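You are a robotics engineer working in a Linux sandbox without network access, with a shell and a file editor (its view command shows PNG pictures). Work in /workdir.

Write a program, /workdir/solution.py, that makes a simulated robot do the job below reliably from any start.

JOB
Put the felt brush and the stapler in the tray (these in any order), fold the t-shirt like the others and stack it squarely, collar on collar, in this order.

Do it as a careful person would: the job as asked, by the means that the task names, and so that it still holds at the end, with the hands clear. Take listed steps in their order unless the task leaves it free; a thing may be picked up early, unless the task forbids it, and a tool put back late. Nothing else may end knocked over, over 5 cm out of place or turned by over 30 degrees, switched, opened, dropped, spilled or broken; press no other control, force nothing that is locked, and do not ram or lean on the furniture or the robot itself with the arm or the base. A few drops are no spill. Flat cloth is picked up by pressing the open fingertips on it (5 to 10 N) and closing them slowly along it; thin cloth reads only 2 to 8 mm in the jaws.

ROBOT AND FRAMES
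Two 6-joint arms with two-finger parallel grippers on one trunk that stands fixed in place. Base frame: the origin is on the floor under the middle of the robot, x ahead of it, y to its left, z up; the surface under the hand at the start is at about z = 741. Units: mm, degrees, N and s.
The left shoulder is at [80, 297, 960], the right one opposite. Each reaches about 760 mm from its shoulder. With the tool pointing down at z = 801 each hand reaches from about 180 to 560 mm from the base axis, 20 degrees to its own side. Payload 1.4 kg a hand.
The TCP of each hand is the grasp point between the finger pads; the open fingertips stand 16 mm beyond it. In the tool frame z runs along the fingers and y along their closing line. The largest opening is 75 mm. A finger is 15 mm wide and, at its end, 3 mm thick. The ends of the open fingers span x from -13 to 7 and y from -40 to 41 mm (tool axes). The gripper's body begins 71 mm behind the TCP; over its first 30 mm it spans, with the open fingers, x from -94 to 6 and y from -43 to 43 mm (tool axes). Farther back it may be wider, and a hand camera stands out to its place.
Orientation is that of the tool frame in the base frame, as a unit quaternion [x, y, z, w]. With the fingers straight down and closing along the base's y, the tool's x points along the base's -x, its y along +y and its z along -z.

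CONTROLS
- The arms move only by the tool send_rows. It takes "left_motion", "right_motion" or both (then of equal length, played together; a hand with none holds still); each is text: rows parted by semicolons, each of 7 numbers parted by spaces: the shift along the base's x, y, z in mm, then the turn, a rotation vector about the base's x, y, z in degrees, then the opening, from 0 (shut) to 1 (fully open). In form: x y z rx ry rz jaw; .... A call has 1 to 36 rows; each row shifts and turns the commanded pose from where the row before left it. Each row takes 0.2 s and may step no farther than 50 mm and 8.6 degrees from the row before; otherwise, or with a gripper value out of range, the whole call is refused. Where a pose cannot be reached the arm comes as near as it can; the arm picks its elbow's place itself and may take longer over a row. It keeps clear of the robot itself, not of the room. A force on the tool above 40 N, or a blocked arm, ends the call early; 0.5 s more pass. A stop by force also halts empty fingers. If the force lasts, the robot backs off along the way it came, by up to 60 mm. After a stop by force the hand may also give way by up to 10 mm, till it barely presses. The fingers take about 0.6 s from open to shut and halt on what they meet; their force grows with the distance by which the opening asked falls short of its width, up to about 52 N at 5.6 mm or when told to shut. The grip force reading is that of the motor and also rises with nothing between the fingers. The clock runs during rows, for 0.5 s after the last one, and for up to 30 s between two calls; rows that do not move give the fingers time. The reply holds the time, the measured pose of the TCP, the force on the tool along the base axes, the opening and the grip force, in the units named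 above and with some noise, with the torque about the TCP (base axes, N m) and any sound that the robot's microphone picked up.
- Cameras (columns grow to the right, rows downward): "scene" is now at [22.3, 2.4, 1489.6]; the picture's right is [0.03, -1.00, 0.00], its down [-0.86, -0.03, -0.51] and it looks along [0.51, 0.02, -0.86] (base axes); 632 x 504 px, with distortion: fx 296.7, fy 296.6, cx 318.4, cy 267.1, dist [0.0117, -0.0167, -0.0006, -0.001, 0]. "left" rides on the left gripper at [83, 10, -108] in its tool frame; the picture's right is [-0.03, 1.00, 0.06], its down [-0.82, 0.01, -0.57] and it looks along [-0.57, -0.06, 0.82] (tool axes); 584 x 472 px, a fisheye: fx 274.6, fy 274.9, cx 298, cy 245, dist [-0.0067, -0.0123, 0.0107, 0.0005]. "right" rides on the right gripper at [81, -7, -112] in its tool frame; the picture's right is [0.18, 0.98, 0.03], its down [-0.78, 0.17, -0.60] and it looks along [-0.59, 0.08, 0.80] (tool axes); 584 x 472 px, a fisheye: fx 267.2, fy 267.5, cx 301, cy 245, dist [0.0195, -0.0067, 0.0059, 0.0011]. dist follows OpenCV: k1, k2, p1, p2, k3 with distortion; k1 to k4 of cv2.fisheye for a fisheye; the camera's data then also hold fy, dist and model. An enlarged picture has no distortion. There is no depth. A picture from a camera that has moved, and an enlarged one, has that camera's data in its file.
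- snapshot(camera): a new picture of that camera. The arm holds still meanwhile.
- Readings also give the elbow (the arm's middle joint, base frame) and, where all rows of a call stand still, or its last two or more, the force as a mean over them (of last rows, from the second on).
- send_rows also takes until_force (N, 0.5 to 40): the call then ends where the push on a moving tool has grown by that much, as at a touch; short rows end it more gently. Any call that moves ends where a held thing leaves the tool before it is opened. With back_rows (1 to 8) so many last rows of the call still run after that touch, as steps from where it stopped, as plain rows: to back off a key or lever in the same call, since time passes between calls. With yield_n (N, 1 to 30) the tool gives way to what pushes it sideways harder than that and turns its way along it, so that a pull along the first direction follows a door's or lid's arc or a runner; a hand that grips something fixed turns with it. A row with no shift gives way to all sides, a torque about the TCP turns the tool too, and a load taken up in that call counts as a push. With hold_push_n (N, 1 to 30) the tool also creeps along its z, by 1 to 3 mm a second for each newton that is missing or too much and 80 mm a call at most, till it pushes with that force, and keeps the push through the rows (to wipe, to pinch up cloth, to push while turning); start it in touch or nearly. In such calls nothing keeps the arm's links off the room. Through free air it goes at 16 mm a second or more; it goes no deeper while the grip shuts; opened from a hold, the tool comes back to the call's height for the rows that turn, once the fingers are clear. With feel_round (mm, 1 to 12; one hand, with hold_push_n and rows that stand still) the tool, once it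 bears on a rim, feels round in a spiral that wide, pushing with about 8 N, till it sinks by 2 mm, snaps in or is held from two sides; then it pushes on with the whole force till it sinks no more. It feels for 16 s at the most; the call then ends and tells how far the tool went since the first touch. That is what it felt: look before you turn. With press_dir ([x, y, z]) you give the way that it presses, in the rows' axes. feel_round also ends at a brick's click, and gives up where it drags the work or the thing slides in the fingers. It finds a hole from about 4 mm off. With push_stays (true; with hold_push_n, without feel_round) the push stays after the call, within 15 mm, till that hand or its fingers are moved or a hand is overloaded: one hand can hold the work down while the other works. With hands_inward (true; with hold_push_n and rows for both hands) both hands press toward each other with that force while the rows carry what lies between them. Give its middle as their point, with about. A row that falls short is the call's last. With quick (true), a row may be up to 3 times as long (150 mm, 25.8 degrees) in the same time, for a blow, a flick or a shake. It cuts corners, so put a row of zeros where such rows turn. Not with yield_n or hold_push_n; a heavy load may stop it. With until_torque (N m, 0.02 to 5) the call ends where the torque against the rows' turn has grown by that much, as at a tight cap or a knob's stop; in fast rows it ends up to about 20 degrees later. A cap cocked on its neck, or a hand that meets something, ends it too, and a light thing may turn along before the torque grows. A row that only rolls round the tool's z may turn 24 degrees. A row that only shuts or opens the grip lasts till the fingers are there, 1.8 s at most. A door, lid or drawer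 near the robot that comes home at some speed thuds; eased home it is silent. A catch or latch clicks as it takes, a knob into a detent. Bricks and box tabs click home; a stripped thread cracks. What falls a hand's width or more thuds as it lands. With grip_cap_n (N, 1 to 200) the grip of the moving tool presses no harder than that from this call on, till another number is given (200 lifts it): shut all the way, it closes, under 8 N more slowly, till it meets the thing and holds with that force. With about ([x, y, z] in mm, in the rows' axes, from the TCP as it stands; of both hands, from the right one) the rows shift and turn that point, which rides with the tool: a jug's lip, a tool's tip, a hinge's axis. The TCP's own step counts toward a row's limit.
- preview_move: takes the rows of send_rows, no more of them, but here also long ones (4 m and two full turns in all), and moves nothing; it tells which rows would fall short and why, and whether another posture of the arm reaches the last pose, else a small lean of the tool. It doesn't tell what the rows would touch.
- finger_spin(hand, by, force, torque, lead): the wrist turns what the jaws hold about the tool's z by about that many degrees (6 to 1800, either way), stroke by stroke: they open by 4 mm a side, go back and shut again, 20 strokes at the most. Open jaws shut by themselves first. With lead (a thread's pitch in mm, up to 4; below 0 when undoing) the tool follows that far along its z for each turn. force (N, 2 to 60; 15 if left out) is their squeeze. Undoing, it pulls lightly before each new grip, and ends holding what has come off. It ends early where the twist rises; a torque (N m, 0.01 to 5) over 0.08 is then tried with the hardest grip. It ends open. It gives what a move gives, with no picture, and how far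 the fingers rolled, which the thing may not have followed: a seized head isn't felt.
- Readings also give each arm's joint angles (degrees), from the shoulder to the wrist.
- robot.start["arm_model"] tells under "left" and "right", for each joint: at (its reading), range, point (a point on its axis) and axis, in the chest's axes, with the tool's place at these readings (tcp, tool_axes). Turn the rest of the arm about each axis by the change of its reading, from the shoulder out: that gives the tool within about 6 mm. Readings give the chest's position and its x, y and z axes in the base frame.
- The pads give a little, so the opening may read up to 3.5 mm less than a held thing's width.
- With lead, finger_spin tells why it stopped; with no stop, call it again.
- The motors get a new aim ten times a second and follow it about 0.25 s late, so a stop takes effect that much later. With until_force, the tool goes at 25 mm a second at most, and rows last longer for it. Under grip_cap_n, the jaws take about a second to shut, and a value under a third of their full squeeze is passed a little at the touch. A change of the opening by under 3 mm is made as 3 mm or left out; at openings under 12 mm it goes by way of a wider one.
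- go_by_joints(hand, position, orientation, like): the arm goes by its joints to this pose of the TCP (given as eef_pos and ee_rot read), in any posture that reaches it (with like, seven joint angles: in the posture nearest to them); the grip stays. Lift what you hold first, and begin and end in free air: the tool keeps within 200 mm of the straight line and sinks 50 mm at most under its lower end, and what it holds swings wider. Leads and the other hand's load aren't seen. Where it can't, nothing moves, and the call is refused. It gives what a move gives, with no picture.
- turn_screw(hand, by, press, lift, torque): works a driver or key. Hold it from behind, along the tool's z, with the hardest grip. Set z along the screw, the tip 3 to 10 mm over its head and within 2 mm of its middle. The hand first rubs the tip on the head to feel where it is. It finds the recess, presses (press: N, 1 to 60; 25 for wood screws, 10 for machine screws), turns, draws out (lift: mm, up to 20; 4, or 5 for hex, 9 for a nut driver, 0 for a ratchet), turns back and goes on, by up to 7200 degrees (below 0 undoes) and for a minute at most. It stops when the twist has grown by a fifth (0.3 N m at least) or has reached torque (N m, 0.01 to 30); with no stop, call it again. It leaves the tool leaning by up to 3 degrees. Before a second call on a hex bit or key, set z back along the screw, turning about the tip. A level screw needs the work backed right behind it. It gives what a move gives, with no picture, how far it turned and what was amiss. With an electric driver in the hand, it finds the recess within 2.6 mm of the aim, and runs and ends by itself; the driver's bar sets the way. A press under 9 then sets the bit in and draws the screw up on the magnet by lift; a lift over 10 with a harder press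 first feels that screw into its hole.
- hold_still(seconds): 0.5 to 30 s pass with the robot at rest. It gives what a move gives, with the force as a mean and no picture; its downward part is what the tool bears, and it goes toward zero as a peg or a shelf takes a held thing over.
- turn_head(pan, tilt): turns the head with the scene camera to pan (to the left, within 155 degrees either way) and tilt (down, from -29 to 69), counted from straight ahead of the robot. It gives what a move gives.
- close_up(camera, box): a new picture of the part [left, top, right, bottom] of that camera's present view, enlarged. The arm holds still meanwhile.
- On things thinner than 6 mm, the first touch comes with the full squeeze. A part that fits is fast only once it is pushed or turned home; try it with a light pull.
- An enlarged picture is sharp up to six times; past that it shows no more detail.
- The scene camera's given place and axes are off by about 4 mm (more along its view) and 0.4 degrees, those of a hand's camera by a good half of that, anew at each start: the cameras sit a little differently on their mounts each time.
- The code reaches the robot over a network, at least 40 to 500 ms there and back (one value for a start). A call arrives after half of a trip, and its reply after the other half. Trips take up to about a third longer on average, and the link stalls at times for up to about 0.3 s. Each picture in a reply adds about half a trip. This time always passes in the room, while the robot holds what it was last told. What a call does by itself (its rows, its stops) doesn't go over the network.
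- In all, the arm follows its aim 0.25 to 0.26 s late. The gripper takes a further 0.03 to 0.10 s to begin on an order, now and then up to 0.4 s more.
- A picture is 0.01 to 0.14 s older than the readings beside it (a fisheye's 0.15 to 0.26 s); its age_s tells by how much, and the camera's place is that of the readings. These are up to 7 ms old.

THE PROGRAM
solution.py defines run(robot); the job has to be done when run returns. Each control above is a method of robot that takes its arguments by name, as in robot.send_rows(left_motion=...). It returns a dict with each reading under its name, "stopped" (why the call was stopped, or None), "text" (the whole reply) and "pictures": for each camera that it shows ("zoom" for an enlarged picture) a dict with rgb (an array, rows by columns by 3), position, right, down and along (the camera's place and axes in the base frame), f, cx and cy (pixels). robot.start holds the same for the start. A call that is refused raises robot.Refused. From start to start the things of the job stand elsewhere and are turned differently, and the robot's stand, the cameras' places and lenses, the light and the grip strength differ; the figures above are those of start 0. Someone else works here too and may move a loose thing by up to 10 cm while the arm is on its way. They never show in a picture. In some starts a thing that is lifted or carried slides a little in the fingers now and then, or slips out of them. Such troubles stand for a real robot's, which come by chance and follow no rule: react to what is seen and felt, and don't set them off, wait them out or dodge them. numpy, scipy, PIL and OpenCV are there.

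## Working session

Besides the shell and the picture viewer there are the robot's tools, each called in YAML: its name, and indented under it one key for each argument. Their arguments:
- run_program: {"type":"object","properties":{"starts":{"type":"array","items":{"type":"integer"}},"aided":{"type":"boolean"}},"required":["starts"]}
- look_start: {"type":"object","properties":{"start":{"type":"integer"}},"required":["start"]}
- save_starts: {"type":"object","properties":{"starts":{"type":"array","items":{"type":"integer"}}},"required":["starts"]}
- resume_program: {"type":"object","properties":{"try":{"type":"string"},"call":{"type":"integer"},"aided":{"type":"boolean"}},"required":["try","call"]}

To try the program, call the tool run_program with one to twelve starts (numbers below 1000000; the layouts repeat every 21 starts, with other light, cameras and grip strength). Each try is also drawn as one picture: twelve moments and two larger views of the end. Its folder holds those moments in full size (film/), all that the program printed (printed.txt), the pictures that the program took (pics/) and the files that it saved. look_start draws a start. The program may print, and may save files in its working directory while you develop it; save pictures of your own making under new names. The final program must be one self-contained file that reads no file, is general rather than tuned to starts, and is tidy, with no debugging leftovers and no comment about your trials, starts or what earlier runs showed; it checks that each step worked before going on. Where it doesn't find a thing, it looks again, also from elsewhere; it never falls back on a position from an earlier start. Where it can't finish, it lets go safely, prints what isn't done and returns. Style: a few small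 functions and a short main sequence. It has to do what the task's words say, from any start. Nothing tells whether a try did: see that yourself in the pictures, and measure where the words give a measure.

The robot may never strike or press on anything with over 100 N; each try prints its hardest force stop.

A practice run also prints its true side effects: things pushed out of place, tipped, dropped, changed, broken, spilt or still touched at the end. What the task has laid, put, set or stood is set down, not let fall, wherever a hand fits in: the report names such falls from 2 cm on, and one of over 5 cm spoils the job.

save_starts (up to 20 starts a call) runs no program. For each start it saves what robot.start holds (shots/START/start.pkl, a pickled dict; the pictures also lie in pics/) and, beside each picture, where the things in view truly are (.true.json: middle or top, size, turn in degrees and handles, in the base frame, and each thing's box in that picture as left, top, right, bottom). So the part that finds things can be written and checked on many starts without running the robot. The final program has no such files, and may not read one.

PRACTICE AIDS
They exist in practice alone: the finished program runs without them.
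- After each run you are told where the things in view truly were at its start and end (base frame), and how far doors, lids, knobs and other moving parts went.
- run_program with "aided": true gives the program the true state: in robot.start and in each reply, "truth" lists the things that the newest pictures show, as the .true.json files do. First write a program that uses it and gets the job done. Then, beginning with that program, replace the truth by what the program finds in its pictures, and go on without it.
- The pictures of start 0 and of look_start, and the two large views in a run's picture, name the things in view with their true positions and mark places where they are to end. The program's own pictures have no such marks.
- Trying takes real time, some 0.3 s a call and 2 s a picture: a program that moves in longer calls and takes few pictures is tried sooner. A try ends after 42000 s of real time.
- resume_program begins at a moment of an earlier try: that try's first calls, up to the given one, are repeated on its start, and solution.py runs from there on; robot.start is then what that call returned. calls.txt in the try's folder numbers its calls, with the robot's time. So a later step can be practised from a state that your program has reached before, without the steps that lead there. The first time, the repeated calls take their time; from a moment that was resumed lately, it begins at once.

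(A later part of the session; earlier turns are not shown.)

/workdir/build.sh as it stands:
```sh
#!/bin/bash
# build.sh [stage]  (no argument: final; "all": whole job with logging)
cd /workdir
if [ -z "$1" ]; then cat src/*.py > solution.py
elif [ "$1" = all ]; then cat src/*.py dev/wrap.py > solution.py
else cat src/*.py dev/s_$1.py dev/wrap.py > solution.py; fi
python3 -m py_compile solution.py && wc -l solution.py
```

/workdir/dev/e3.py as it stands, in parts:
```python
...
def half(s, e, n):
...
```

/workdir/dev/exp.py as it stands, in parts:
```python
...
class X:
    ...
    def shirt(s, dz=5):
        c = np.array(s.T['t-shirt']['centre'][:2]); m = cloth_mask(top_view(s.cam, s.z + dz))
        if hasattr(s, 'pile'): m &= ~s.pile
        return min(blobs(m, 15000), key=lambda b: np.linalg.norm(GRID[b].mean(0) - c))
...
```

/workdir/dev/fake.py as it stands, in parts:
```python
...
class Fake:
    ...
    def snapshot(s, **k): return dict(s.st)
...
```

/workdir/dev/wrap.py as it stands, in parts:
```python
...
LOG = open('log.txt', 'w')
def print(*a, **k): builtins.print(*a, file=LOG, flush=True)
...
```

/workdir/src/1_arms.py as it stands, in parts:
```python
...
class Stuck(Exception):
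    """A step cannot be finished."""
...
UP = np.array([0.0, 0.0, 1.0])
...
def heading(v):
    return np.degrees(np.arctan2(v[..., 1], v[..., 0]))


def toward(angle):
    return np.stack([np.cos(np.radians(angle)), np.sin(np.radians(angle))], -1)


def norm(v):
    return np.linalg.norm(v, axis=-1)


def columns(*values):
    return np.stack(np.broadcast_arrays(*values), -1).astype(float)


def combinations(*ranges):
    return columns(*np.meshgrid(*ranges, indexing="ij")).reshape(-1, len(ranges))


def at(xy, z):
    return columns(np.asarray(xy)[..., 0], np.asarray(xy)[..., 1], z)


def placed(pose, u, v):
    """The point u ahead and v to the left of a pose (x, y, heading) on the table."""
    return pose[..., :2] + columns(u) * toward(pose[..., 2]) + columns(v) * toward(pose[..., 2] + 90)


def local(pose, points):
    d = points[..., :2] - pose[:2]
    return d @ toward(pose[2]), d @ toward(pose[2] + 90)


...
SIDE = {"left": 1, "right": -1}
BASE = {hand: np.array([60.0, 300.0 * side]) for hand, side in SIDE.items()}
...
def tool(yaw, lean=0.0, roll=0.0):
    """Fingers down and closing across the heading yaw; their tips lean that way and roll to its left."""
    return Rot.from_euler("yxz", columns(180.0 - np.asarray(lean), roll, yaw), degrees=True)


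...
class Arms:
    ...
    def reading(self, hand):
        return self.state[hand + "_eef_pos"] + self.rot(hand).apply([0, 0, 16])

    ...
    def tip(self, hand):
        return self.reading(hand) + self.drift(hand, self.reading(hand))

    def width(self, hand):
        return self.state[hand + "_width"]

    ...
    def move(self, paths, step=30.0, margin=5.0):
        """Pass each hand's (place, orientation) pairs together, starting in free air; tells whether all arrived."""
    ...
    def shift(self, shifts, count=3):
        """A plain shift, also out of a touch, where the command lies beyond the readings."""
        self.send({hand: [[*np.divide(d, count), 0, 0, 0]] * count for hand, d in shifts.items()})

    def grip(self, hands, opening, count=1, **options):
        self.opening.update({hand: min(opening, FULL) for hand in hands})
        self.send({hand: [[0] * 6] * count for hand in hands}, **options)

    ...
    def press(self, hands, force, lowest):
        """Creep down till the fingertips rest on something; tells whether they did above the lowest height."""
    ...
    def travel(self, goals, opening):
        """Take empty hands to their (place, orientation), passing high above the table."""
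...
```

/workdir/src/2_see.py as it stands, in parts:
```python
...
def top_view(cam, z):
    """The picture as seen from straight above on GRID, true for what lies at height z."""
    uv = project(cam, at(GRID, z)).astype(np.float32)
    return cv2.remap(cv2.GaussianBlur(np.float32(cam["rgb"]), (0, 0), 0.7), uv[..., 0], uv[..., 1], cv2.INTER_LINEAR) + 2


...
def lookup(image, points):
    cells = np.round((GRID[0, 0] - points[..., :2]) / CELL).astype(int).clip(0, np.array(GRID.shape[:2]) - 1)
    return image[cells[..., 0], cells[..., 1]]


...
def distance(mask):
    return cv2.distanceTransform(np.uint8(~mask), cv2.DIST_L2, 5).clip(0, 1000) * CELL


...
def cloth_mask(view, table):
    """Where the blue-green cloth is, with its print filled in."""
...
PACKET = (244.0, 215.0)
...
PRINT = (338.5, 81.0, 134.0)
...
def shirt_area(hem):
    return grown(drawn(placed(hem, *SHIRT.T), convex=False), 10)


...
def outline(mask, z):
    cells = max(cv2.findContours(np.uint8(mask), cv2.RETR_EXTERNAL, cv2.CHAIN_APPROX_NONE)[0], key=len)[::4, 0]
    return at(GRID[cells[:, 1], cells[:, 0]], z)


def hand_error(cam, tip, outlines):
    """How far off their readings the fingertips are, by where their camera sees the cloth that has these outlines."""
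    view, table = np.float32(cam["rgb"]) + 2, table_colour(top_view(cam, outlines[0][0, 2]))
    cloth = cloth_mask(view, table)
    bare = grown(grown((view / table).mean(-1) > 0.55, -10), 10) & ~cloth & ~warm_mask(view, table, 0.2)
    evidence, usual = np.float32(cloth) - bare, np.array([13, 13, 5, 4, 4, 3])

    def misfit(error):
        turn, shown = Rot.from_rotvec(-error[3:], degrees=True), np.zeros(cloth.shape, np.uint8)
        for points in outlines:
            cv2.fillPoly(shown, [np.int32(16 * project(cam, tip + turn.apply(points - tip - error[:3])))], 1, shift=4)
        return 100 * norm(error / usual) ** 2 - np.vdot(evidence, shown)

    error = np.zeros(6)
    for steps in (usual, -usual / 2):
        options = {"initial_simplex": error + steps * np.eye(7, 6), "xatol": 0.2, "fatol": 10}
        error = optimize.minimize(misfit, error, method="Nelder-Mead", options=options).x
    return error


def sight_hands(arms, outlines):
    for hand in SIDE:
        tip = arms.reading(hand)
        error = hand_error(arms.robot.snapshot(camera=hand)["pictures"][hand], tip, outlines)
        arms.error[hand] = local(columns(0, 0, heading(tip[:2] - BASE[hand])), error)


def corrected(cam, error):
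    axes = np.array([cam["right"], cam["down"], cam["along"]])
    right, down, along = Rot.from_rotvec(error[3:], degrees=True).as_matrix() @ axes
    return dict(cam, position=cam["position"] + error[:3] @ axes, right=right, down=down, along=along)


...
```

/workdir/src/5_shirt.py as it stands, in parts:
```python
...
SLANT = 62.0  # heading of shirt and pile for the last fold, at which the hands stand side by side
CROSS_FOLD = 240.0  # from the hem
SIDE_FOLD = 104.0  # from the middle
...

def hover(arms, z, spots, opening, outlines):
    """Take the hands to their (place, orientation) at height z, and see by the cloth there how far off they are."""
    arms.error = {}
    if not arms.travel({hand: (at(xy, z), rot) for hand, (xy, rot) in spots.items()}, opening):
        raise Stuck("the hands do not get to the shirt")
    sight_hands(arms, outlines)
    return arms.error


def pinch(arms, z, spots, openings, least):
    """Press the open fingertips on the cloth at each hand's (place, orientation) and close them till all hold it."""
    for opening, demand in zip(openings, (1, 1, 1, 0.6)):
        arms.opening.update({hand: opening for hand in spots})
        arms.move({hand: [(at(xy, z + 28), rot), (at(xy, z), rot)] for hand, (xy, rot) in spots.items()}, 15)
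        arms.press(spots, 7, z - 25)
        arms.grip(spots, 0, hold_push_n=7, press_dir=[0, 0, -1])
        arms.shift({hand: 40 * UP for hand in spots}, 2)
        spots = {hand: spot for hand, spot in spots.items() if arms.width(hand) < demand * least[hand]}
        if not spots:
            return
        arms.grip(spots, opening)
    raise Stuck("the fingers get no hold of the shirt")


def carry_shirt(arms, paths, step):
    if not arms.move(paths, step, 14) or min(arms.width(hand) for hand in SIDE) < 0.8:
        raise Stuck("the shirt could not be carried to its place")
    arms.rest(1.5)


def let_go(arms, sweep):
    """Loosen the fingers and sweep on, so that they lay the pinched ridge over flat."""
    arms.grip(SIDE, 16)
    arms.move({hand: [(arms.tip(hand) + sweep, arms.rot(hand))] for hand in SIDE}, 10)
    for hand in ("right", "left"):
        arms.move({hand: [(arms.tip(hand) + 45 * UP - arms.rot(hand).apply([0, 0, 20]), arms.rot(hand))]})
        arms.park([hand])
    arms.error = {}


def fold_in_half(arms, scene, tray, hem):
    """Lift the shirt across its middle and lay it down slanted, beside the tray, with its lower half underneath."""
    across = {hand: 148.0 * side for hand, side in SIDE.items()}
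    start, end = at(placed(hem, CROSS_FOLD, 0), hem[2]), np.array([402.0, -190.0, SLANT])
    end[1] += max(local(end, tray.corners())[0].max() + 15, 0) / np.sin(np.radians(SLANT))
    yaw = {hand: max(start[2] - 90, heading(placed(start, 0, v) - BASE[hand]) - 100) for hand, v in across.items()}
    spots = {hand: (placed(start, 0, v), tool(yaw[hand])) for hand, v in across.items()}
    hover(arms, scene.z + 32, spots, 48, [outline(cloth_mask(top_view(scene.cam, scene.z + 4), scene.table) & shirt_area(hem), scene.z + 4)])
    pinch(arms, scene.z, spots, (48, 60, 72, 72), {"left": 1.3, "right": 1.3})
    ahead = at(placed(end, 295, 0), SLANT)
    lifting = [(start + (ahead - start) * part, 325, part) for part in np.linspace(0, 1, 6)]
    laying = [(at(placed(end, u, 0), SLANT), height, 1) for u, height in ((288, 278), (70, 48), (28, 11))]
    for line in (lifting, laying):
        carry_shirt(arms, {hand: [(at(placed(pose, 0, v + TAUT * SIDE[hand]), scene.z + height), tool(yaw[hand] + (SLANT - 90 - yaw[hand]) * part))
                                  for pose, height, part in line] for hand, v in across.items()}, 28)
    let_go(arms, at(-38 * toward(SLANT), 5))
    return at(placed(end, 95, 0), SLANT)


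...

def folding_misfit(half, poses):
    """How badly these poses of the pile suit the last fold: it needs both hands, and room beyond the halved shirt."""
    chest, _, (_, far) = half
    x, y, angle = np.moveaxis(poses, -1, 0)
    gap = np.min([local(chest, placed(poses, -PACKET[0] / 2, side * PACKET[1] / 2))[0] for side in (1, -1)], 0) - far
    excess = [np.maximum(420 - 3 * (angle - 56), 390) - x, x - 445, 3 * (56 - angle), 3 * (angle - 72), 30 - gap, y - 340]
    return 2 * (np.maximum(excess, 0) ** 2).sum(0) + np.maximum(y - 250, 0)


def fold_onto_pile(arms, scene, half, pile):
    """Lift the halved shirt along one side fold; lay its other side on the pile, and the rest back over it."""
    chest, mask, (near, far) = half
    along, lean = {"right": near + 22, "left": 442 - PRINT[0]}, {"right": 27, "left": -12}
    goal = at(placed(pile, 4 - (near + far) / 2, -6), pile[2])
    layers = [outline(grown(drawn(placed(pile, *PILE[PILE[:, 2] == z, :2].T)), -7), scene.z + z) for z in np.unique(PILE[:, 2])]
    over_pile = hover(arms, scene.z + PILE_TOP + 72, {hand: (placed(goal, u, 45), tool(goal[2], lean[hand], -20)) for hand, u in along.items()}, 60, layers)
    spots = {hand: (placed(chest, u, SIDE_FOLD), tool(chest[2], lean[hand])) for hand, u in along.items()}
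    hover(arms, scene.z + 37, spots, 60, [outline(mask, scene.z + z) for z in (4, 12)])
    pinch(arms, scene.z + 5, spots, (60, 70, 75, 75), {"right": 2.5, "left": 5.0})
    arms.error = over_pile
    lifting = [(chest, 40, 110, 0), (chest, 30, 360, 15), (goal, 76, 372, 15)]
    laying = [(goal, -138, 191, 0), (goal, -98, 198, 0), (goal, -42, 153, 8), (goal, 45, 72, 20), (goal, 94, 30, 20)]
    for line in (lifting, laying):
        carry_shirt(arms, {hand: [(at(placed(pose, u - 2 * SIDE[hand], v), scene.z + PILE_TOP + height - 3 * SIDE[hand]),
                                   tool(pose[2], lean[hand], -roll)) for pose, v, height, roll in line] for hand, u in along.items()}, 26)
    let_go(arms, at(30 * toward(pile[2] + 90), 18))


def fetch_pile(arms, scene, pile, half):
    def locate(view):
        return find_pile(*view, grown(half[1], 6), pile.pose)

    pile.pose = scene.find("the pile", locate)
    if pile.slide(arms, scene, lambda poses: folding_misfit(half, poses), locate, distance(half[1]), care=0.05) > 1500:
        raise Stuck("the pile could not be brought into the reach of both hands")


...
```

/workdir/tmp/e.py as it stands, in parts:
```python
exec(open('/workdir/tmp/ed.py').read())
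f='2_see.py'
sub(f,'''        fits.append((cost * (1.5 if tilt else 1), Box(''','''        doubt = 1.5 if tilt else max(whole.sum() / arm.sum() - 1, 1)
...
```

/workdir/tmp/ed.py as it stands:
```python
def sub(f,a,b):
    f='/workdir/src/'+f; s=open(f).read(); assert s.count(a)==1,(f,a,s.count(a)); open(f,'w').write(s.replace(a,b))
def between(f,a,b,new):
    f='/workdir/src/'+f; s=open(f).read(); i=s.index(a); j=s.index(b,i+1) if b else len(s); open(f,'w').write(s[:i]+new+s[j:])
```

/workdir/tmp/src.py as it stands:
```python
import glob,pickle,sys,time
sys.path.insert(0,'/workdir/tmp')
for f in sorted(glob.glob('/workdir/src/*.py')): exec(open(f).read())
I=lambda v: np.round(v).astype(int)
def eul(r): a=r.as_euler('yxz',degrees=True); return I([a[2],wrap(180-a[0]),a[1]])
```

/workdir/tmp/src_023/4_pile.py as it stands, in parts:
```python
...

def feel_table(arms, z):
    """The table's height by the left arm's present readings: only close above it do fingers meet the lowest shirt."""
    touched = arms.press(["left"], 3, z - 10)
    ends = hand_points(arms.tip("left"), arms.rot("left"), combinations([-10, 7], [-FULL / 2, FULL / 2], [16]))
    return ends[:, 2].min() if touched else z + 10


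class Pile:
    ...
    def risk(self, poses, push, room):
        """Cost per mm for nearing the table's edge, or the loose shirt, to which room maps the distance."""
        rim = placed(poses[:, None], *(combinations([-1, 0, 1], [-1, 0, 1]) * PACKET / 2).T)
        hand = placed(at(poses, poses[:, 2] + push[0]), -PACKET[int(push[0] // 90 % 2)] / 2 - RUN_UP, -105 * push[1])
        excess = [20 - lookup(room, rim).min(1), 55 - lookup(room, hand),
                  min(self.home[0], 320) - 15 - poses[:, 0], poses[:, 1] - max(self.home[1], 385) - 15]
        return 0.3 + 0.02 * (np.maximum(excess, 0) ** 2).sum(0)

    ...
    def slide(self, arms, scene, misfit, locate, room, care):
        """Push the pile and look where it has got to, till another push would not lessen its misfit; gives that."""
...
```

```bash
cd /workdir && cp -r src tmp/src_024 && python3 - <<'EOF'
exec(open('/workdir/tmp/ed.py').read())
between('2_see.py','def sight_hands','def corrected','')
sub('2_see.py','"""How far off their readings the fingertips are, by where their camera sees the cloth that has these outlines."""','"""Shift and turn of the fingertips off their readings, by where their camera sees the cloth with these outlines."""')
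between('5_shirt.py','def hover','def carry_shirt','''def hover(arms, z, spots, opening, outlines):
    """Take the hands over their (place, orientation) and see by the cloth how far off they are; gives the spots levelled."""
    arms.error, levelled = {}, {}
    if not arms.travel({hand: (at(xy, z), rot) for hand, (xy, rot) in spots.items()}, opening):
        raise Stuck("the hands do not get to the shirt")
    for hand, (xy, rot) in spots.items():
        error = hand_error(arms.robot.snapshot(camera=hand)["pictures"][hand], arms.reading(hand), outlines)
        arms.error[hand] = local(columns(0, 0, heading(xy - BASE[hand])), error)
        axis = np.cross(rot.apply([0, 1, 0]), UP)
        levelled[hand] = xy, Rot.from_rotvec(-axis * (error[3:] @ axis), degrees=True) * rot
    return levelled


def pinch(arms, z, spots, least):
    """Press the open fingertips on the cloth and close them; where they hold too few layers, spread it and press harder."""
    opening, hands = arms.opening["left"], list(spots)
    arms.move({hand: [(at(xy, z + 28), rot), (at(xy, z), rot)] for hand, (xy, rot) in spots.items()}, 15)
    for force, demand in ((7, 1), (10, 1), (10, 0.55)):
        arms.press(hands, force, z - 25)
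        arms.grip(hands, 0, hold_push_n=force, press_dir=[0, 0, -1])
        hands = [hand for hand in hands if arms.width(hand) < demand * least[hand]]
        if not hands:
            return arms.shift({hand: 45 * UP for hand in spots}, 2)
        opening += 6
        arms.grip(hands, opening)
    raise Stuck("the fingers get no hold of the shirt")


''')
between('5_shirt.py','def let_go','    for hand in ("right", "left"):','''def let_go(arms, sweep):
    """Open the fingers as they sweep on, so that they lay the pinched ridge over flat."""
    for opening, part in ((20, 0.25), (42, 0.75)):
        arms.opening = {hand: opening for hand in SIDE}
        arms.move({hand: [(arms.tip(hand) + part * sweep, arms.rot(hand))] for hand in SIDE}, 12)
''')
between('5_shirt.py','    hover(arms, scene.z + 32','    ahead = ','''    mask = cloth_mask(top_view(scene.cam, scene.z + 4), scene.table) & shirt_area(hem)
    pinch(arms, scene.z, hover(arms, scene.z + 32, spots, 48, [outline(mask, scene.z + 4)]), {"left": 2.6, "right": 2.6})
''')
between('5_shirt.py','    hover(arms, scene.z + 37','    arms.error = over_pile','''    pinch(arms, scene.z + 5, hover(arms, scene.z + 37, spots, 60, [outline(mask, scene.z + z) for z in (4, 12)]), {"left": 4.7, "right": 2.5})
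''')
sub('5_shirt.py','{"right": near + 22, "left": 442 - PRINT[0]}, {"right": 27, "left": -12}','{"right": near + 20, "left": near + 178}, {"right": 29, "left": -5}')
sub('5_shirt.py','(goal, 76, 372, 15)','(goal, 70, 345, 15)')
sub('5_shirt.py','CROSS_FOLD = 240.0','CROSS_FOLD = 243.0')
sub('5_shirt.py','arms.move(paths, step, 14)','arms.move(paths, step, 12)')
between('5_shirt.py','def folding_misfit','def fold_onto_pile','''def folding_misfit(room, poses):
    """How badly these poses of the pile suit the last fold: stretched far, the right arm would twist the hanging cloth."""
    x, _, angle = np.moveaxis(poses, -1, 0)
    stretch = norm(placed(poses, -100, 70) - BASE["right"])
    excess = [385 - x, x - 445, 3 * (58 - angle), 3 * (angle - 80), 18 - pile_room(room, poses), 0.25 * (stretch - 520)]
    return 2 * (np.maximum(excess, 0) ** 2).sum(0)


''')
between('5_shirt.py','    if pile.slide(arms, scene, lambda','        raise Stuck("the pile could not be brought into','''    room = distance(half[1])
    if pile.slide(arms, scene, lambda poses: folding_misfit(room, poses), locate, room, care=0.05) > 3000:
''')
sub('4_pile.py','''        rim = placed(poses[:, None], *(combinations([-1, 0, 1], [-1, 0, 1]) * PACKET / 2).T)
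''','')
sub('4_pile.py','20 - lookup(room, rim).min(1)','15 - pile_room(room, poses)')
sub('4_pile.py','def feel_table','''def pile_room(room, poses):
    """The distance from the pile to the loose shirt, to which room maps the distance."""
    return lookup(room, placed(poses[..., None, :], *(combinations([-1, 0, 1], [-1, -0.5, 0, 0.5, 1]) * PACKET / 2).T)).min(-1)


def feel_table''')
sub('4_pile.py',"nearing the table's edge, or the loose shirt, to which room maps the distance.","nearing the table's edge or the loose shirt.")
EOF
cat tmp/t_pile.py
```

```text
exec(open('tmp/src.py').read()); from lay import layout
import sys,os
V=os.environ.get('V')
rng=np.random.default_rng(1)
class Sc:
    def find(s,n,f): return P.pose
def fake(self,arms,push,length):
    st=push_leans(pushed(self.pose,push,np.linspace(0,length,4)),push,self.z,4)
    e=pushed(self.pose,push,max(length+NOISE*rng.normal(0,8),0)); self.pose=at(placed(at(e,e[2]+push[0]),0,NOISE*rng.normal(0,0.08)*length),e[2]+NOISE*rng.normal(0,2.5))
    LOG.append('n%d k%.1f L%d l%d..%d>%s'%(push[0],push[1],length,st[0,0],st[-1,0],I(self.pose)))
Pile.push=lambda *a: fake(*a) or True
_p=Pile.prospects; C={}
def pr(self,*a):
    if KEY not in C: C[KEY]=_p(self,*a)
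    return C[KEY]
Pile.prospects=pr
for L in map(int,sys.argv[1:]):
    D=layout(L); z=740
    B=lambda t,da,l,w,h: Box(np.array([*t['centre'][:2],t['yaw']+da]),l,w,z+h)
    tray=B(D['tray'],90,D['tray']['size'][1],D['tray']['size'][0],30)
    pile=B(D['pile'],90,244,215,45) if 'pile' in D else Box(np.array([471,448,0.]),244,215,z+45)
    t0=time.time()
    end=np.array([402.,-190,SLANT]); end[1]+=max(local(end,tray.corners())[0].max()+15,0)/np.sin(np.radians(SLANT))
    chest=at(placed(end,72,0),SLANT); sh=drawn(placed(chest,*np.array([(-84,185),(-84,-185),(40,-262),(140,-205),(165,-165),(165,165),(140,205),(40,262)]).T))
    P=Pile(at(pile.pose,wrap(pile.pose[2])),z); ko=distance(sh); R=[]
    for k in range(21):
        NOISE=k>0; LOG=[]; P.pose=P.home
        KEY=(L,0); a=P.slide(None,Sc(),lambda p:folding_misfit((chest,sh,(-84,165)),p),None,ko,0.05); n=len(LOG); LOG.append('|')
        KEY=(L,1); b=P.slide(None,Sc(),P.displacement,None,ko+999,0.25)
        if k==0: print(L,I(P.home),*LOG,round(time.time()-t0))
        else:
          if V and (a>600 or b>700): print('   F',int(a),int(b),*LOG)
          R.append((a,b,n,len(LOG)-n-1))
    R=np.array(R); print('     worst',I([R[:,0].max(),(R[:,1].max()/.7)**.5]),'fail out %d back %d  pushes %.1f %.1f max %d %d'%((R[:,0]>600).sum(),(R[:,1]>700).sum(),*R[:,2:].mean(0),*R[:,2:].max(0)),flush=True)
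```

```bash
cd /workdir && python3 - <<'EOF'
s=open('tmp/t_pile.py').read()
s=s.replace("folding_misfit((chest,sh,(-84,165)),p),None,ko,0.05); n=len(LOG)","folding_misfit(ko,p),None,ko,0.05); a=norm(placed(P.pose,-100,70)-BASE['right']); n=len(LOG)")
s=s.replace("chest=at(placed(end,72,0),SLANT)","chest=at(placed(end,88,0),SLANT)").replace("(40,-262),(140,-205),(165,-165),(165,165),(140,205),(40,262)","(-40,-215),(20,-245),(90,-225),(135,-165),(158,-58),(158,58),(135,165),(90,225),(20,245),(-40,215)")
s=s.replace("print('     worst',I([R[:,0].max(),","print('     mean/worst',I([R[:,0].mean(),R[:,0].max(),").replace("range(21)","range(11)")
open('tmp/t_pile.py','w').write(s)
EOF
(python3 tmp/t_pile.py 0 8 9 17 > tmp/o1.txt & python3 tmp/t_pile.py 12 1 15 14 > tmp/o2.txt; wait); cat tmp/o1.txt tmp/o2.txt
```

```text
0 [331 526   5] n270 k0.3 L175 l-16..-16>[422 384  60] n180 k0.4 L70 l-8..-16>[403 317  90] n180 k-0.2 L70 l-16..-16>[394 248  75] | n0 k0.0 L160 l-16..-16>[436 403  75] n90 k-0.4 L170 l0..-16>[335 526   3] 9
     mean/worst [529 539  25] fail out 0 back 0  pushes 2.9 2.5 max 3 3
8 [354 572  -5] n270 k0.4 L165 l0..-16>[431 437  64] n180 k0.2 L120 l8..-16>[404 321  90] n180 k-0.2 L50 l-16..-16>[399 272  79] | n0 k-0.4 L70 l-16..-16>[429 334  50] n90 k-0.3 L110 l-8..-16>[371 426  15] n90 k-0.1 L150 l-16..-16>[353 574  -1] 9
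     mean/worst [546 555  21] fail out 0 back 0  pushes 3.0 3.1 max 3 4
9 [398 513  20] n270 k0.3 L120 l-16..-16>[472 421  58] n180 k0.1 L180 l16..-16>[403 256  77] | n0 k-0.1 L175 l-16..-16>[469 417  58] n90 k-0.3 L125 l8..-16>[393 513  19] 9
     mean/worst [538 556  28] fail out 0 back 0  pushes 2.1 3.0 max 3 6
17 [257 479  -2] n0 k-0.1 L170 l-16..-16>[423 447 -20] n270 k0.4 L150 l-8..-16>[452 307  43] n180 k0.4 L80 l0..-16>[413 239  77] | n90 k-0.4 L140 l0..-16>[314 330  18] n90 k-0.1 L150 l-16..-16>[288 477   2] 9
     mean/worst [533 560  41] fail out 0 back 10  pushes 3.2 2.7 max 4 3
12 [370 547  -3] n270 k0.3 L180 l0..-16>[444 391  54] n180 k0.4 L75 l8..-16>[418 322  85] n180 k-0.1 L80 l-16..-16>[405 243  77] | n0 k-0.3 L80 l-16..-16>[440 314  52] n90 k-0.3 L175 l0..-16>[371 468  -4] n90 k0.0 L80 l-16..-16>[376 548  -4] 10
     mean/worst [532 542  24] fail out 0 back 0  pushes 2.6 2.8 max 3 3
1 [382 477  22] n270 k0.1 L170 l-16..-16>[469 332  40] n180 k0.3 L115 l8..-16>[409 236  76] | n0 k-0.1 L145 l-16..-16>[462 370  61] n90 k-0.3 L130 l8..-16>[380 467  20] 9
     mean/worst [523 546  27] fail out 0 back 0  pushes 2.0 2.3 max 2 3
15 [352 367  -8] n270 k0.4 L105 l-16..0>[377 268  36] n0 k0.3 L75 l-16..-16>[427 323  60] n180 k0.2 L80 l-8..-16>[397 249  77] | n0 k-0.4 L45 l-16..-16>[415 290  58] n90 k-0.4 L130 l-8..-16>[351 398   3] n270 k-0.3 L30 l-16..-16>[350 368  -6] 9
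     mean/worst [527 535  24] fail out 0 back 0  pushes 3.0 3.5 max 3 5
14 [471 448   0] n270 k-0.1 L45 l8..0>[469 403  -5] n270 k0.4 L85 l-16..-16>[488 322  31] n180 k0.4 L110 l16..-16>[425 235  77] | n0 k-0.2 L125 l-16..-16>[480 346  51] n270 k-0.4 L35 l-16..-16>[504 321  36] n90 k-0.3 L130 l8..-16>[469 444  -5] 9
     mean/worst [525 539  29] fail out 0 back 0  pushes 3.2 3.3 max 4 5
```

```bash
cd /workdir && ./build.sh all && python3 - <<'EOF'
exec(open('/workdir/tmp/src.py').read())
rot=tool(-63,0,0); axis=np.cross(rot.apply([0,1,0]),UP); print(axis, toward(-63))
e=at(-4*toward(-63),0); r=Rot.from_rotvec(-axis*(e@axis),degrees=True)*rot; print(r.as_euler('yxz',degrees=True))
print(local(columns(0,0,30.),np.arange(6.)))
EOF
```

```text
1047 solution.py
[ 0.4539905  -0.89100652  0.        ] [ 0.4539905  -0.89100652]
[180.   4. -63.]
(np.float64(0.49999999999999994), np.float64(0.8660254037844387))
```

run_program:
  starts: [243,218,189,198,300,227,274,346,351,352,355,329]
  aided: true

```text
start 243: the program ran to its end; ended at 265 s after 119 calls; force stops 0; side effects: shop pile was pushed out of place; shop tee is still touched; picture: runs/026_start243/film.png
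truly, at the start (base frame, mm): felt brush middle [549.0, -239.0, 761.0], turned 39.0 degrees; tray top [307.0, -300.0, 750.0], turned 107.0 degrees; stapler middle [668.0, 548.0, 761.0], turned -70.0 degrees; t-shirt middle [443.0, 119.0, 747.0], its own corners (two of the hem, then the upper outer ends) [[175.0, 290.0, 746.0], [273.0, 50.0, 761.0], [578.0, -152.0, 747.0], [558.0, 396.0, 747.0]], the middle of its top edge [665.0, 126.0, 746.0], 100% lying open; tray middle [307.0, -300.0, 760.0], turned -73.0 degrees; folded t-shirt middle [370.0, 547.0, 776.0], turned -93.0 degrees; folded t-shirt middle [379.0, 545.0, 755.0], turned -96.0 degrees
truly, at the end (base frame, mm): felt brush middle [343.0, -311.0, 766.0], turned 19.0 degrees; stapler middle [294.0, -273.0, 766.0], turned -160.0 degrees; t-shirt middle [446.0, -85.0, 755.0], its own corners (two of the hem, then the upper outer ends) [[353.0, 76.0, 747.0], [634.0, -69.0, 746.0], [615.0, -181.0, 746.0], [273.0, 64.0, 748.0]], the middle of its top edge [511.0, 28.0, 746.0], 50% lying open; stapler arm middle [293.0, -273.0, 792.0], turned to -0.0 degrees (shut 0.0, open 9.0); tray middle [307.0, -301.0, 760.0], turned -73.0 degrees; folded t-shirt middle [402.0, 255.0, 776.0], turned -9.0 degrees; folded t-shirt middle [406.0, 263.0, 755.0], turned -12.0 degrees
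truly, parts that move: stapler arm turns from 0 (shut) to 9 (open) degrees: -0 at the start, -0 to -0 on the way, -0 at the end
EXC ValueError: setting an array element with a sequence.

start 218: the program ran to its end; ended at 286 s after 131 calls; force stops 0; side effects: shop pile was pushed out of place; shop tee is still touched; picture: runs/026_start218/film.png
truly, at the start (base frame, mm): felt brush middle [531.0, -222.0, 750.0], turned 85.0 degrees; tray top [312.0, -240.0, 737.0], turned 85.0 degrees; stapler middle [680.0, 580.0, 748.0], turned -128.0 degrees; t-shirt middle [465.0, 131.0, 735.0], its own corners (two of the hem, then the upper outer ends) [[222.0, 334.0, 734.0], [193.0, -29.0, 735.0], [574.0, -146.0, 734.0], [568.0, 283.0, 761.0]], the middle of its top edge [686.0, 119.0, 734.0], 100% lying open; folded t-shirt middle [355.0, 572.0, 763.0], turned -95.0 degrees; folded t-shirt middle [364.0, 572.0, 742.0], turned -98.0 degrees; tray middle [312.0, -240.0, 746.0], turned -95.0 degrees
truly, at the end (base frame, mm): felt brush middle [327.0, -265.0, 755.0], turned -3.0 degrees; stapler middle [319.0, -214.0, 753.0], turned 178.0 degrees; t-shirt middle [441.0, -42.0, 745.0], its own corners (two of the hem, then the upper outer ends) [[331.0, 107.0, 734.0], [615.0, -17.0, 734.0], [620.0, -145.0, 733.0], [361.0, 41.0, 776.0]], the middle of its top edge [504.0, 79.0, 735.0], 46% lying open; stapler arm middle [317.0, -214.0, 779.0], turned to -0.0 degrees (shut 0.0, open 9.0); tray middle [312.0, -240.0, 746.0], turned -95.0 degrees; folded t-shirt middle [413.0, 282.0, 763.0], turned -8.0 degrees; folded t-shirt middle [418.0, 289.0, 742.0], turned -10.0 degrees
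truly, parts that move: stapler arm turns from 0 (shut) to 9 (open) degrees: -0 at the start, -0 to -0 on the way, -0 at the end
EXC ValueError: setting an array element with a sequence.

start 189: the program ran to its end; ended at 271 s after 116 calls; force stops 1, the hardest at 40 N; side effects: shop pile was pushed out of place; shop tee is still touched; picture: runs/026_start189/film.png
truly, at the start (base frame, mm): felt brush middle [469.0, -278.0, 758.0], turned 26.0 degrees; tray top [276.0, -249.0, 746.0], turned 84.0 degrees; stapler middle [596.0, 554.0, 756.0], turned -151.0 degrees; t-shirt middle [444.0, 127.0, 744.0], its own corners (two of the hem, then the upper outer ends) [[192.0, 322.0, 743.0], [333.0, 53.0, 763.0], [549.0, -156.0, 743.0], [585.0, 391.0, 743.0]], the middle of its top edge [663.0, 110.0, 743.0], 98% lying open; folded t-shirt middle [331.0, 526.0, 772.0], turned -85.0 degrees; folded t-shirt middle [343.0, 537.0, 751.0], turned -88.0 degrees; tray middle [276.0, -249.0, 756.0], turned -96.0 degrees; stapler arm middle [595.0, 553.0, 780.0], turned to -0.0 degrees (shut 0.0, open 9.0)
truly, at the end (base frame, mm): felt brush middle [288.0, -271.0, 764.0], turned -8.0 degrees; tray top [276.0, -249.0, 746.0], turned 84.0 degrees; stapler middle [293.0, -217.0, 762.0], turned 172.0 degrees; t-shirt middle [445.0, -49.0, 753.0], its own corners (two of the hem, then the upper outer ends) [[366.0, 74.0, 743.0], [624.0, -39.0, 743.0], [611.0, -122.0, 742.0], [306.0, 54.0, 742.0]], the middle of its top edge [498.0, 63.0, 746.0], 45% lying open; stapler arm middle [292.0, -217.0, 786.0], turned to -0.0 degrees (shut 0.0, open 9.0); tray middle [276.0, -249.0, 756.0], turned -96.0 degrees; folded t-shirt middle [385.0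, 270.0, 772.0], turned -8.0 degrees; folded t-shirt middle [392.0, 279.0, 751.0], turned -9.0 degrees
truly, parts that move: stapler arm turns from 0 (shut) to 9 (open) degrees: -0 at the start, -0 to -0 on the way, -0 at the end
EXC ValueError: setting an array element with a sequence.

start 198: the program ran to its end; ended at 270 s after 124 calls; force stops 0; side effects: shop pile was pushed out of place; shop tee is still touched; picture: runs/026_start198/film.png
truly, at the start (base frame, mm): felt brush middle [551.0, -324.0, 749.0], turned 50.0 degrees; tray top [355.0, -290.0, 738.0], turned 86.0 degrees; stapler middle [675.0, 454.0, 749.0], turned 138.0 degrees; t-shirt middle [469.0, 120.0, 736.0], its own corners (two of the hem, then the upper outer ends) [[210.0, 284.0, 735.0], [220.0, -76.0, 736.0], [500.0, 38.0, 752.0], [592.0, 387.0, 734.0]], the middle of its top edge [696.0, 117.0, 735.0], 95% lying open; folded t-shirt middle [398.0, 513.0, 764.0], turned -70.0 degrees; folded t-shirt middle [406.0, 526.0, 744.0], turned -73.0 degrees; tray middle [355.0, -290.0, 748.0], turned -94.0 degrees
truly, at the end (base frame, mm): felt brush middle [364.0, -320.0, 755.0], turned -1.0 degrees; stapler middle [355.0, -258.0, 755.0], turned 178.0 degrees; t-shirt middle [431.0, -69.0, 745.0], its own corners (two of the hem, then the upper outer ends) [[352.0, 66.0, 735.0], [626.0, -22.0, 735.0], [477.0, -164.0, 764.0], [294.0, 78.0, 738.0]], the middle of its top edge [493.0, 31.0, 740.0], 44% lying open; stapler arm middle [353.0, -258.0, 780.0], turned to -0.0 degrees (shut 0.0, open 9.0); tray middle [355.0, -291.0, 748.0], turned -94.0 degrees; folded t-shirt middle [430.0, 253.0, 764.0], turned -10.0 degrees; folded t-shirt middle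 [434.0, 262.0, 744.0], turned -13.0 degrees
truly, parts that move: stapler arm turns from 0 (shut) to 9 (open) degrees: -0 at the start, -0 to -0 on the way, -0 at the end
EXC ValueError: setting an array element with a sequence.

start 300: the program ran to its end; ended at 238 s after 109 calls; force stops 0; side effects: shop pile was pushed out of place; shop tee is still touched; picture: runs/026_start300/film.png
truly, at the start (base frame, mm): felt brush middle [582.0, -325.0, 762.0], turned -147.0 degrees; tray top [299.0, -313.0, 748.0], turned 87.0 degrees; stapler middle [679.0, 411.0, 759.0], turned 176.0 degrees; t-shirt middle [435.0, 77.0, 747.0], its own corners (two of the hem, then the upper outer ends) [[178.0, 264.0, 745.0], [179.0, -100.0, 746.0], [567.0, -188.0, 745.0], [539.0, 217.0, 765.0]], the middle of its top edge [660.0, 87.0, 745.0], 97% lying open; folded t-shirt middle [405.0, 501.0, 775.0], turned -93.0 degrees; folded t-shirt middle [414.0, 501.0, 754.0], turned -96.0 degrees; tray middle [299.0, -313.0, 757.0], turned -93.0 degrees
truly, at the end (base frame, mm): felt brush middle [303.0, -337.0, 766.0], turned -177.0 degrees; stapler middle [306.0, -284.0, 764.0], turned -177.0 degrees; t-shirt middle [439.0, -84.0, 755.0], its own corners (two of the hem, then the upper outer ends) [[391.0, 49.0, 745.0], [643.0, -54.0, 745.0], [616.0, -197.0, 745.0], [310.0, 28.0, 745.0]], the middle of its top edge [488.0, 19.0, 750.0], 48% lying open; stapler arm middle [305.0, -284.0, 788.0], turned to -0.0 degrees (shut 0.0, open 9.0); tray middle [299.0, -313.0, 757.0], turned -93.0 degrees; folded t-shirt middle [416.0, 253.0, 775.0], turned -10.0 degrees; folded t-shirt middle [421.0, 262.0, 754.0], turned -13.0 degrees
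truly, parts that move: stapler arm turns from 0 (shut) to 9 (open) degrees: -0 at the start, -0 to -0 on the way, -0 at the end
EXC ValueError: setting an array element with a sequence.

start 227: the program ran to its end; ended at 292 s after 132 calls; force stops 0; side effects: shop pile was pushed out of place; shop tee is still touched; picture: runs/026_start227/film.png
truly, at the start (base frame, mm): felt brush middle [496.0, -263.0, 751.0], turned -75.0 degrees; tray top [321.0, -313.0, 740.0], turned 102.0 degrees; stapler middle [639.0, 417.0, 750.0], turned 172.0 degrees; t-shirt middle [427.0, 102.0, 738.0], its own corners (two of the hem, then the upper outer ends) [[294.0, 167.0, 750.0], [178.0, -96.0, 737.0], [571.0, -161.0, 738.0], [531.0, 386.0, 737.0]], the middle of its top edge [648.0, 120.0, 736.0], 100% lying open; folded t-shirt middle [257.0, 479.0, 766.0], turned -92.0 degrees; folded t-shirt middle [267.0, 477.0, 745.0], turned -94.0 degrees; tray middle [321.0, -313.0, 749.0], turned -78.0 degrees; stapler arm middle [638.0, 417.0, 775.0], turned to -0.0 degrees (shut 0.0, open 9.0)
truly, at the end (base frame, mm): felt brush middle [334.0, -335.0, 756.0], turned -164.0 degrees; stapler middle [318.0, -290.0, 755.0], turned -166.0 degrees; t-shirt middle [446.0, -70.0, 745.0], its own corners (two of the hem, then the upper outer ends) [[350.0, 42.0, 737.0], [627.0, -72.0, 736.0], [630.0, -137.0, 736.0], [309.0, 40.0, 736.0]], the middle of its top edge [496.0, 59.0, 736.0], 49% lying open; stapler arm middle [317.0, -291.0, 780.0], turned to -0.0 degrees (shut 0.0, open 9.0); tray middle [321.0, -313.0, 749.0], turned -78.0 degrees; folded t-shirt middle [423.0, 265.0, 766.0], turned -8.0 degrees; folded t-shirt middle [426.0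, 273.0, 745.0], turned -11.0 degrees
truly, parts that move: stapler arm turns from 0 (shut) to 9 (open) degrees: -0 at the start, -0 to -0 on the way, -0 at the end
EXC ValueError: setting an array element with a sequence.

start 274: the program ran to its end; ended at 221 s after 110 calls; force stops 0; side effects: shop pile was pushed out of place; shop tee is still touched; picture: runs/026_start274/film.png
truly, at the start (base frame, mm): felt brush middle [534.0, -300.0, 761.0], turned -70.0 degrees; tray top [372.0, -333.0, 749.0], turned 93.0 degrees; stapler middle [725.0, 380.0, 761.0], turned -60.0 degrees; t-shirt middle [488.0, 68.0, 747.0], its own corners (two of the hem, then the upper outer ends) [[213.0, 228.0, 746.0], [245.0, -136.0, 747.0], [638.0, -194.0, 747.0], [590.0, 353.0, 747.0]], the middle of its top edge [711.0, 88.0, 746.0], 100% lying open; folded t-shirt middle [382.0, 477.0, 775.0], turned -68.0 degrees; folded t-shirt middle [391.0, 490.0, 755.0], turned -70.0 degrees; tray middle [372.0, -333.0, 758.0], turned -87.0 degrees
truly, at the end (base frame, mm): felt brush middle [386.0, -364.0, 766.0], turned 0.0 degrees; stapler middle [366.0, -302.0, 766.0], turned 4.0 degrees; t-shirt middle [445.0, -82.0, 756.0], its own corners (two of the hem, then the upper outer ends) [[366.0, 71.0, 746.0], [635.0, -72.0, 750.0], [631.0, -167.0, 745.0], [276.0, 31.0, 745.0]], the middle of its top edge [499.0, 39.0, 747.0], 49% lying open; stapler arm middle [368.0, -302.0, 793.0], turned to -0.0 degrees (shut 0.0, open 9.0); tray middle [372.0, -333.0, 758.0], turned -87.0 degrees; folded t-shirt middle [407.0, 255.0, 775.0], turned -11.0 degrees; folded t-shirt middle [408.0, 264.0, 755.0], turned -14.0 degrees
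truly, parts that move: stapler arm turns from 0 (shut) to 9 (open) degrees: -0 at the start, -0 to -0 on the way, -0 at the end
EXC ValueError: setting an array element with a sequence.

start 346: the program ran to its end; ended at 226 s after 113 calls; force stops 0; side effects: shop pile was pushed out of place; shop tee is still touched; picture: runs/026_start346/film.png
truly, at the start (base frame, mm): felt brush middle [543.0, -346.0, 757.0], turned 172.0 degrees; tray top [339.0, -413.0, 745.0], turned 88.0 degrees; stapler middle [739.0, 298.0, 756.0], turned -154.0 degrees; t-shirt middle [489.0, -9.0, 742.0], its own corners (two of the hem, then the upper outer ends) [[236.0, 182.0, 741.0], [223.0, -182.0, 743.0], [606.0, -288.0, 742.0], [625.0, 261.0, 742.0]], the middle of its top edge [713.0, -17.0, 741.0], 100% lying open; tray middle [339.0, -413.0, 755.0], turned -92.0 degrees; folded t-shirt middle [414.0, 384.0, 771.0], turned -87.0 degrees; folded t-shirt middle [427.0, 391.0, 750.0], turned -90.0 degrees
truly, at the end (base frame, mm): felt brush middle [347.0, -447.0, 762.0], turned 179.0 degrees; stapler middle [346.0, -389.0, 761.0], turned 179.0 degrees; t-shirt middle [443.0, -92.0, 752.0], its own corners (two of the hem, then the upper outer ends) [[365.0, 61.0, 747.0], [634.0, -74.0, 741.0], [643.0, -191.0, 741.0], [264.0, 29.0, 741.0]], the middle of its top edge [496.0, 27.0, 742.0], 49% lying open; folded t-shirt middle [422.0, 255.0, 771.0], turned -10.0 degrees; stapler arm middle [345.0, -389.0, 787.0], turned to -0.0 degrees (shut 0.0, open 9.0); folded t-shirt middle [427.0, 264.0, 750.0], turned -13.0 degrees; tray middle [339.0, -413.0, 755.0], turned -92.0 degrees
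truly, parts that move: stapler arm turns from 0 (shut) to 9 (open) degrees: -0 at the start, -0 to -0 on the way, -0 at the end
EXC ValueError: setting an array element with a sequence.

start 351: the program ran to its end; ended at 247 s after 123 calls; force stops 0; side effects: shop pile was pushed out of place; shop tee is still touched; picture: runs/026_start351/film.png
truly, at the start (base frame, mm): felt brush middle [532.0, -402.0, 755.0], turned 22.0 degrees; tray top [265.0, -404.0, 743.0], turned 88.0 degrees; stapler middle [616.0, 319.0, 754.0], turned -177.0 degrees; t-shirt middle [457.0, -16.0, 742.0], its own corners (two of the hem, then the upper outer ends) [[405.0, 54.0, 757.0], [171.0, -158.0, 742.0], [545.0, -299.0, 741.0], [609.0, 246.0, 741.0]], the middle of its top edge [674.0, -38.0, 740.0], 95% lying open; folded t-shirt middle [352.0, 367.0, 769.0], turned -98.0 degrees; folded t-shirt middle [362.0, 368.0, 749.0], turned -100.0 degrees; tray middle [265.0, -404.0, 752.0], turned -92.0 degrees; stapler arm middle [614.0, 319.0, 779.0], turned to -0.0 degrees (shut 0.0, open 9.0)
truly, at the end (base frame, mm): felt brush middle [266.0, -423.0, 760.0], turned 3.0 degrees; stapler middle [269.0, -370.0, 759.0], turned 178.0 degrees; t-shirt middle [448.0, -90.0, 750.0], its own corners (two of the hem, then the upper outer ends) [[369.0, 71.0, 743.0], [643.0, -70.0, 740.0], [630.0, -186.0, 739.0], [267.0, 14.0, 741.0]], the middle of its top edge [498.0, 28.0, 741.0], 48% lying open; folded t-shirt middle [413.0, 248.0, 769.0], turned -6.0 degrees; stapler arm middle [267.0, -370.0, 784.0], turned to -0.0 degrees (shut 0.0, open 9.0); folded t-shirt middle [413.0, 257.0, 749.0], turned -9.0 degrees; tray middle [265.0, -404.0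, 752.0], turned -92.0 degrees
truly, parts that move: stapler arm turns from 0 (shut) to 9 (open) degrees: -0 at the start, -0 to -0 on the way, -0 at the end
EXC ValueError: setting an array element with a sequence.

start 352: the program ran to its end; ended at 309 s after 130 calls; force stops 0; side effects: shop pile was pushed out of place; shop tee is still touched; picture: runs/026_start352/film.png
truly, at the start (base frame, mm): felt brush middle [565.0, -353.0, 754.0], turned -7.0 degrees; tray top [359.0, -362.0, 742.0], turned 94.0 degrees; stapler middle [606.0, 424.0, 754.0], turned -133.0 degrees; t-shirt middle [469.0, 34.0, 740.0], its own corners (two of the hem, then the upper outer ends) [[203.0, 206.0, 739.0], [217.0, -158.0, 740.0], [607.0, -236.0, 740.0], [586.0, 313.0, 740.0]], the middle of its top edge [693.0, 42.0, 739.0], 100% lying open; folded t-shirt middle [347.0, 418.0, 768.0], turned -110.0 degrees; folded t-shirt middle [357.0, 422.0, 748.0], turned -113.0 degrees; tray middle [359.0, -362.0, 751.0], turned -86.0 degrees; stapler arm middle [604.0, 423.0, 781.0], turned to -0.0 degrees (shut 0.0, open 9.0)
truly, at the end (base frame, mm): felt brush middle [382.0, -384.0, 759.0], turned 2.0 degrees; stapler middle [360.0, -330.0, 759.0], turned -178.0 degrees; t-shirt middle [437.0, -76.0, 749.0], its own corners (two of the hem, then the upper outer ends) [[360.0, 49.0, 739.0], [634.0, -61.0, 739.0], [613.0, -171.0, 738.0], [291.0, 21.0, 738.0]], the middle of its top edge [489.0, 41.0, 741.0], 47% lying open; stapler arm middle [359.0, -330.0, 786.0], turned to -0.0 degrees (shut 0.0, open 9.0); folded t-shirt middle [398.0, 259.0, 768.0], turned -6.0 degrees; folded t-shirt middle [398.0, 264.0, 748.0], turned -14.0 degrees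; tray middle [359.0, -362.0, 751.0], turned -86.0 degrees
truly, parts that move: stapler arm turns from 0 (shut) to 9 (open) degrees: -0 at the start, -0 to -0 on the way, -0 at the end
EXC ValueError: setting an array element with a sequence.

start 355: the program ran to its end; ended at 254 s after 119 calls; force stops 0; side effects: shop pile was pushed out of place; shop tee is still touched; picture: runs/026_start355/film.png
truly, at the start (base frame, mm): felt brush middle [597.0, -273.0, 757.0], turned 92.0 degrees; tray top [294.0, -349.0, 745.0], turned 103.0 degrees; stapler middle [512.0, 428.0, 756.0], turned -79.0 degrees; t-shirt middle [436.0, 59.0, 744.0], its own corners (two of the hem, then the upper outer ends) [[367.0, 157.0, 759.0], [172.0, -119.0, 745.0], [560.0, -211.0, 742.0], [554.0, 338.0, 743.0]], the middle of its top edge [654.0, 64.0, 742.0], 95% lying open; folded t-shirt middle [321.0, 465.0, 771.0], turned -90.0 degrees; folded t-shirt middle [330.0, 467.0, 750.0], turned -93.0 degrees; stapler arm middle [512.0, 427.0, 781.0], turned to -0.0 degrees (shut 0.0, open 9.0); tray middle [294.0, -349.0, 754.0], turned -77.0 degrees
truly, at the end (base frame, mm): felt brush middle [310.0, -380.0, 762.0], turned 16.0 degrees; stapler middle [288.0, -328.0, 761.0], turned -165.0 degrees; t-shirt middle [447.0, -86.0, 752.0], its own corners (two of the hem, then the upper outer ends) [[372.0, 58.0, 748.0], [637.0, -96.0, 742.0], [602.0, -185.0, 741.0], [290.0, 41.0, 741.0]], the middle of its top edge [513.0, 23.0, 743.0], 46% lying open; folded t-shirt middle [402.0, 237.0, 771.0], turned -21.0 degrees; folded t-shirt middle [403.0, 245.0, 750.0], turned -23.0 degrees; stapler arm middle [287.0, -329.0, 786.0], turned to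 -0.0 degrees (shut 0.0, open 9.0); tray middle [294.0, -349.0, 754.0], turned -77.0 degrees
truly, parts that move: stapler arm turns from 0 (shut) to 9 (open) degrees: -0 at the start, -0 to -0 on the way, -0 at the end
EXC ValueError: setting an array element with a sequence.

start 329: the program ran to its end; ended at 240 s after 121 calls; force stops 0; side effects: shop pile was pushed out of place; shop tee is still touched; picture: runs/026_start329/film.png
truly, at the start (base frame, mm): felt brush middle [513.0, -377.0, 754.0], turned -51.0 degrees; tray top [288.0, -357.0, 742.0], turned 76.0 degrees; stapler middle [782.0, 330.0, 754.0], turned -162.0 degrees; t-shirt middle [487.0, 31.0, 739.0], its own corners (two of the hem, then the upper outer ends) [[249.0, 241.0, 739.0], [208.0, -121.0, 740.0], [582.0, -256.0, 740.0], [644.0, 290.0, 740.0]], the middle of its top edge [709.0, 6.0, 739.0], 100% lying open; tray middle [288.0, -357.0, 751.0], turned -104.0 degrees
truly, at the end (base frame, mm): felt brush middle [289.0, -386.0, 759.0], turned -14.0 degrees; stapler middle [300.0, -329.0, 759.0], turned 166.0 degrees; t-shirt middle [447.0, -86.0, 748.0], its own corners (two of the hem, then the upper outer ends) [[359.0, 71.0, 739.0], [588.0, -86.0, 739.0], [621.0, -171.0, 738.0], [291.0, 33.0, 738.0]], the middle of its top edge [498.0, 30.0, 739.0], 46% lying open; stapler arm middle [299.0, -329.0, 785.0], turned to -0.0 degrees (shut 0.0, open 9.0); folded t-shirt middle [437.0, 236.0, 768.0], turned -8.0 degrees; folded t-shirt middle [437.0, 245.0, 747.0], turned -11.0 degrees; tray middle [288.0, -357.0, 751.0], turned -104.0 degrees
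truly, parts that move: stapler arm turns from 0 (shut) to 9 (open) degrees: -0 at the start, -0 to -0 on the way, -0 at the end
EXC ValueError: setting an array element with a sequence.
```

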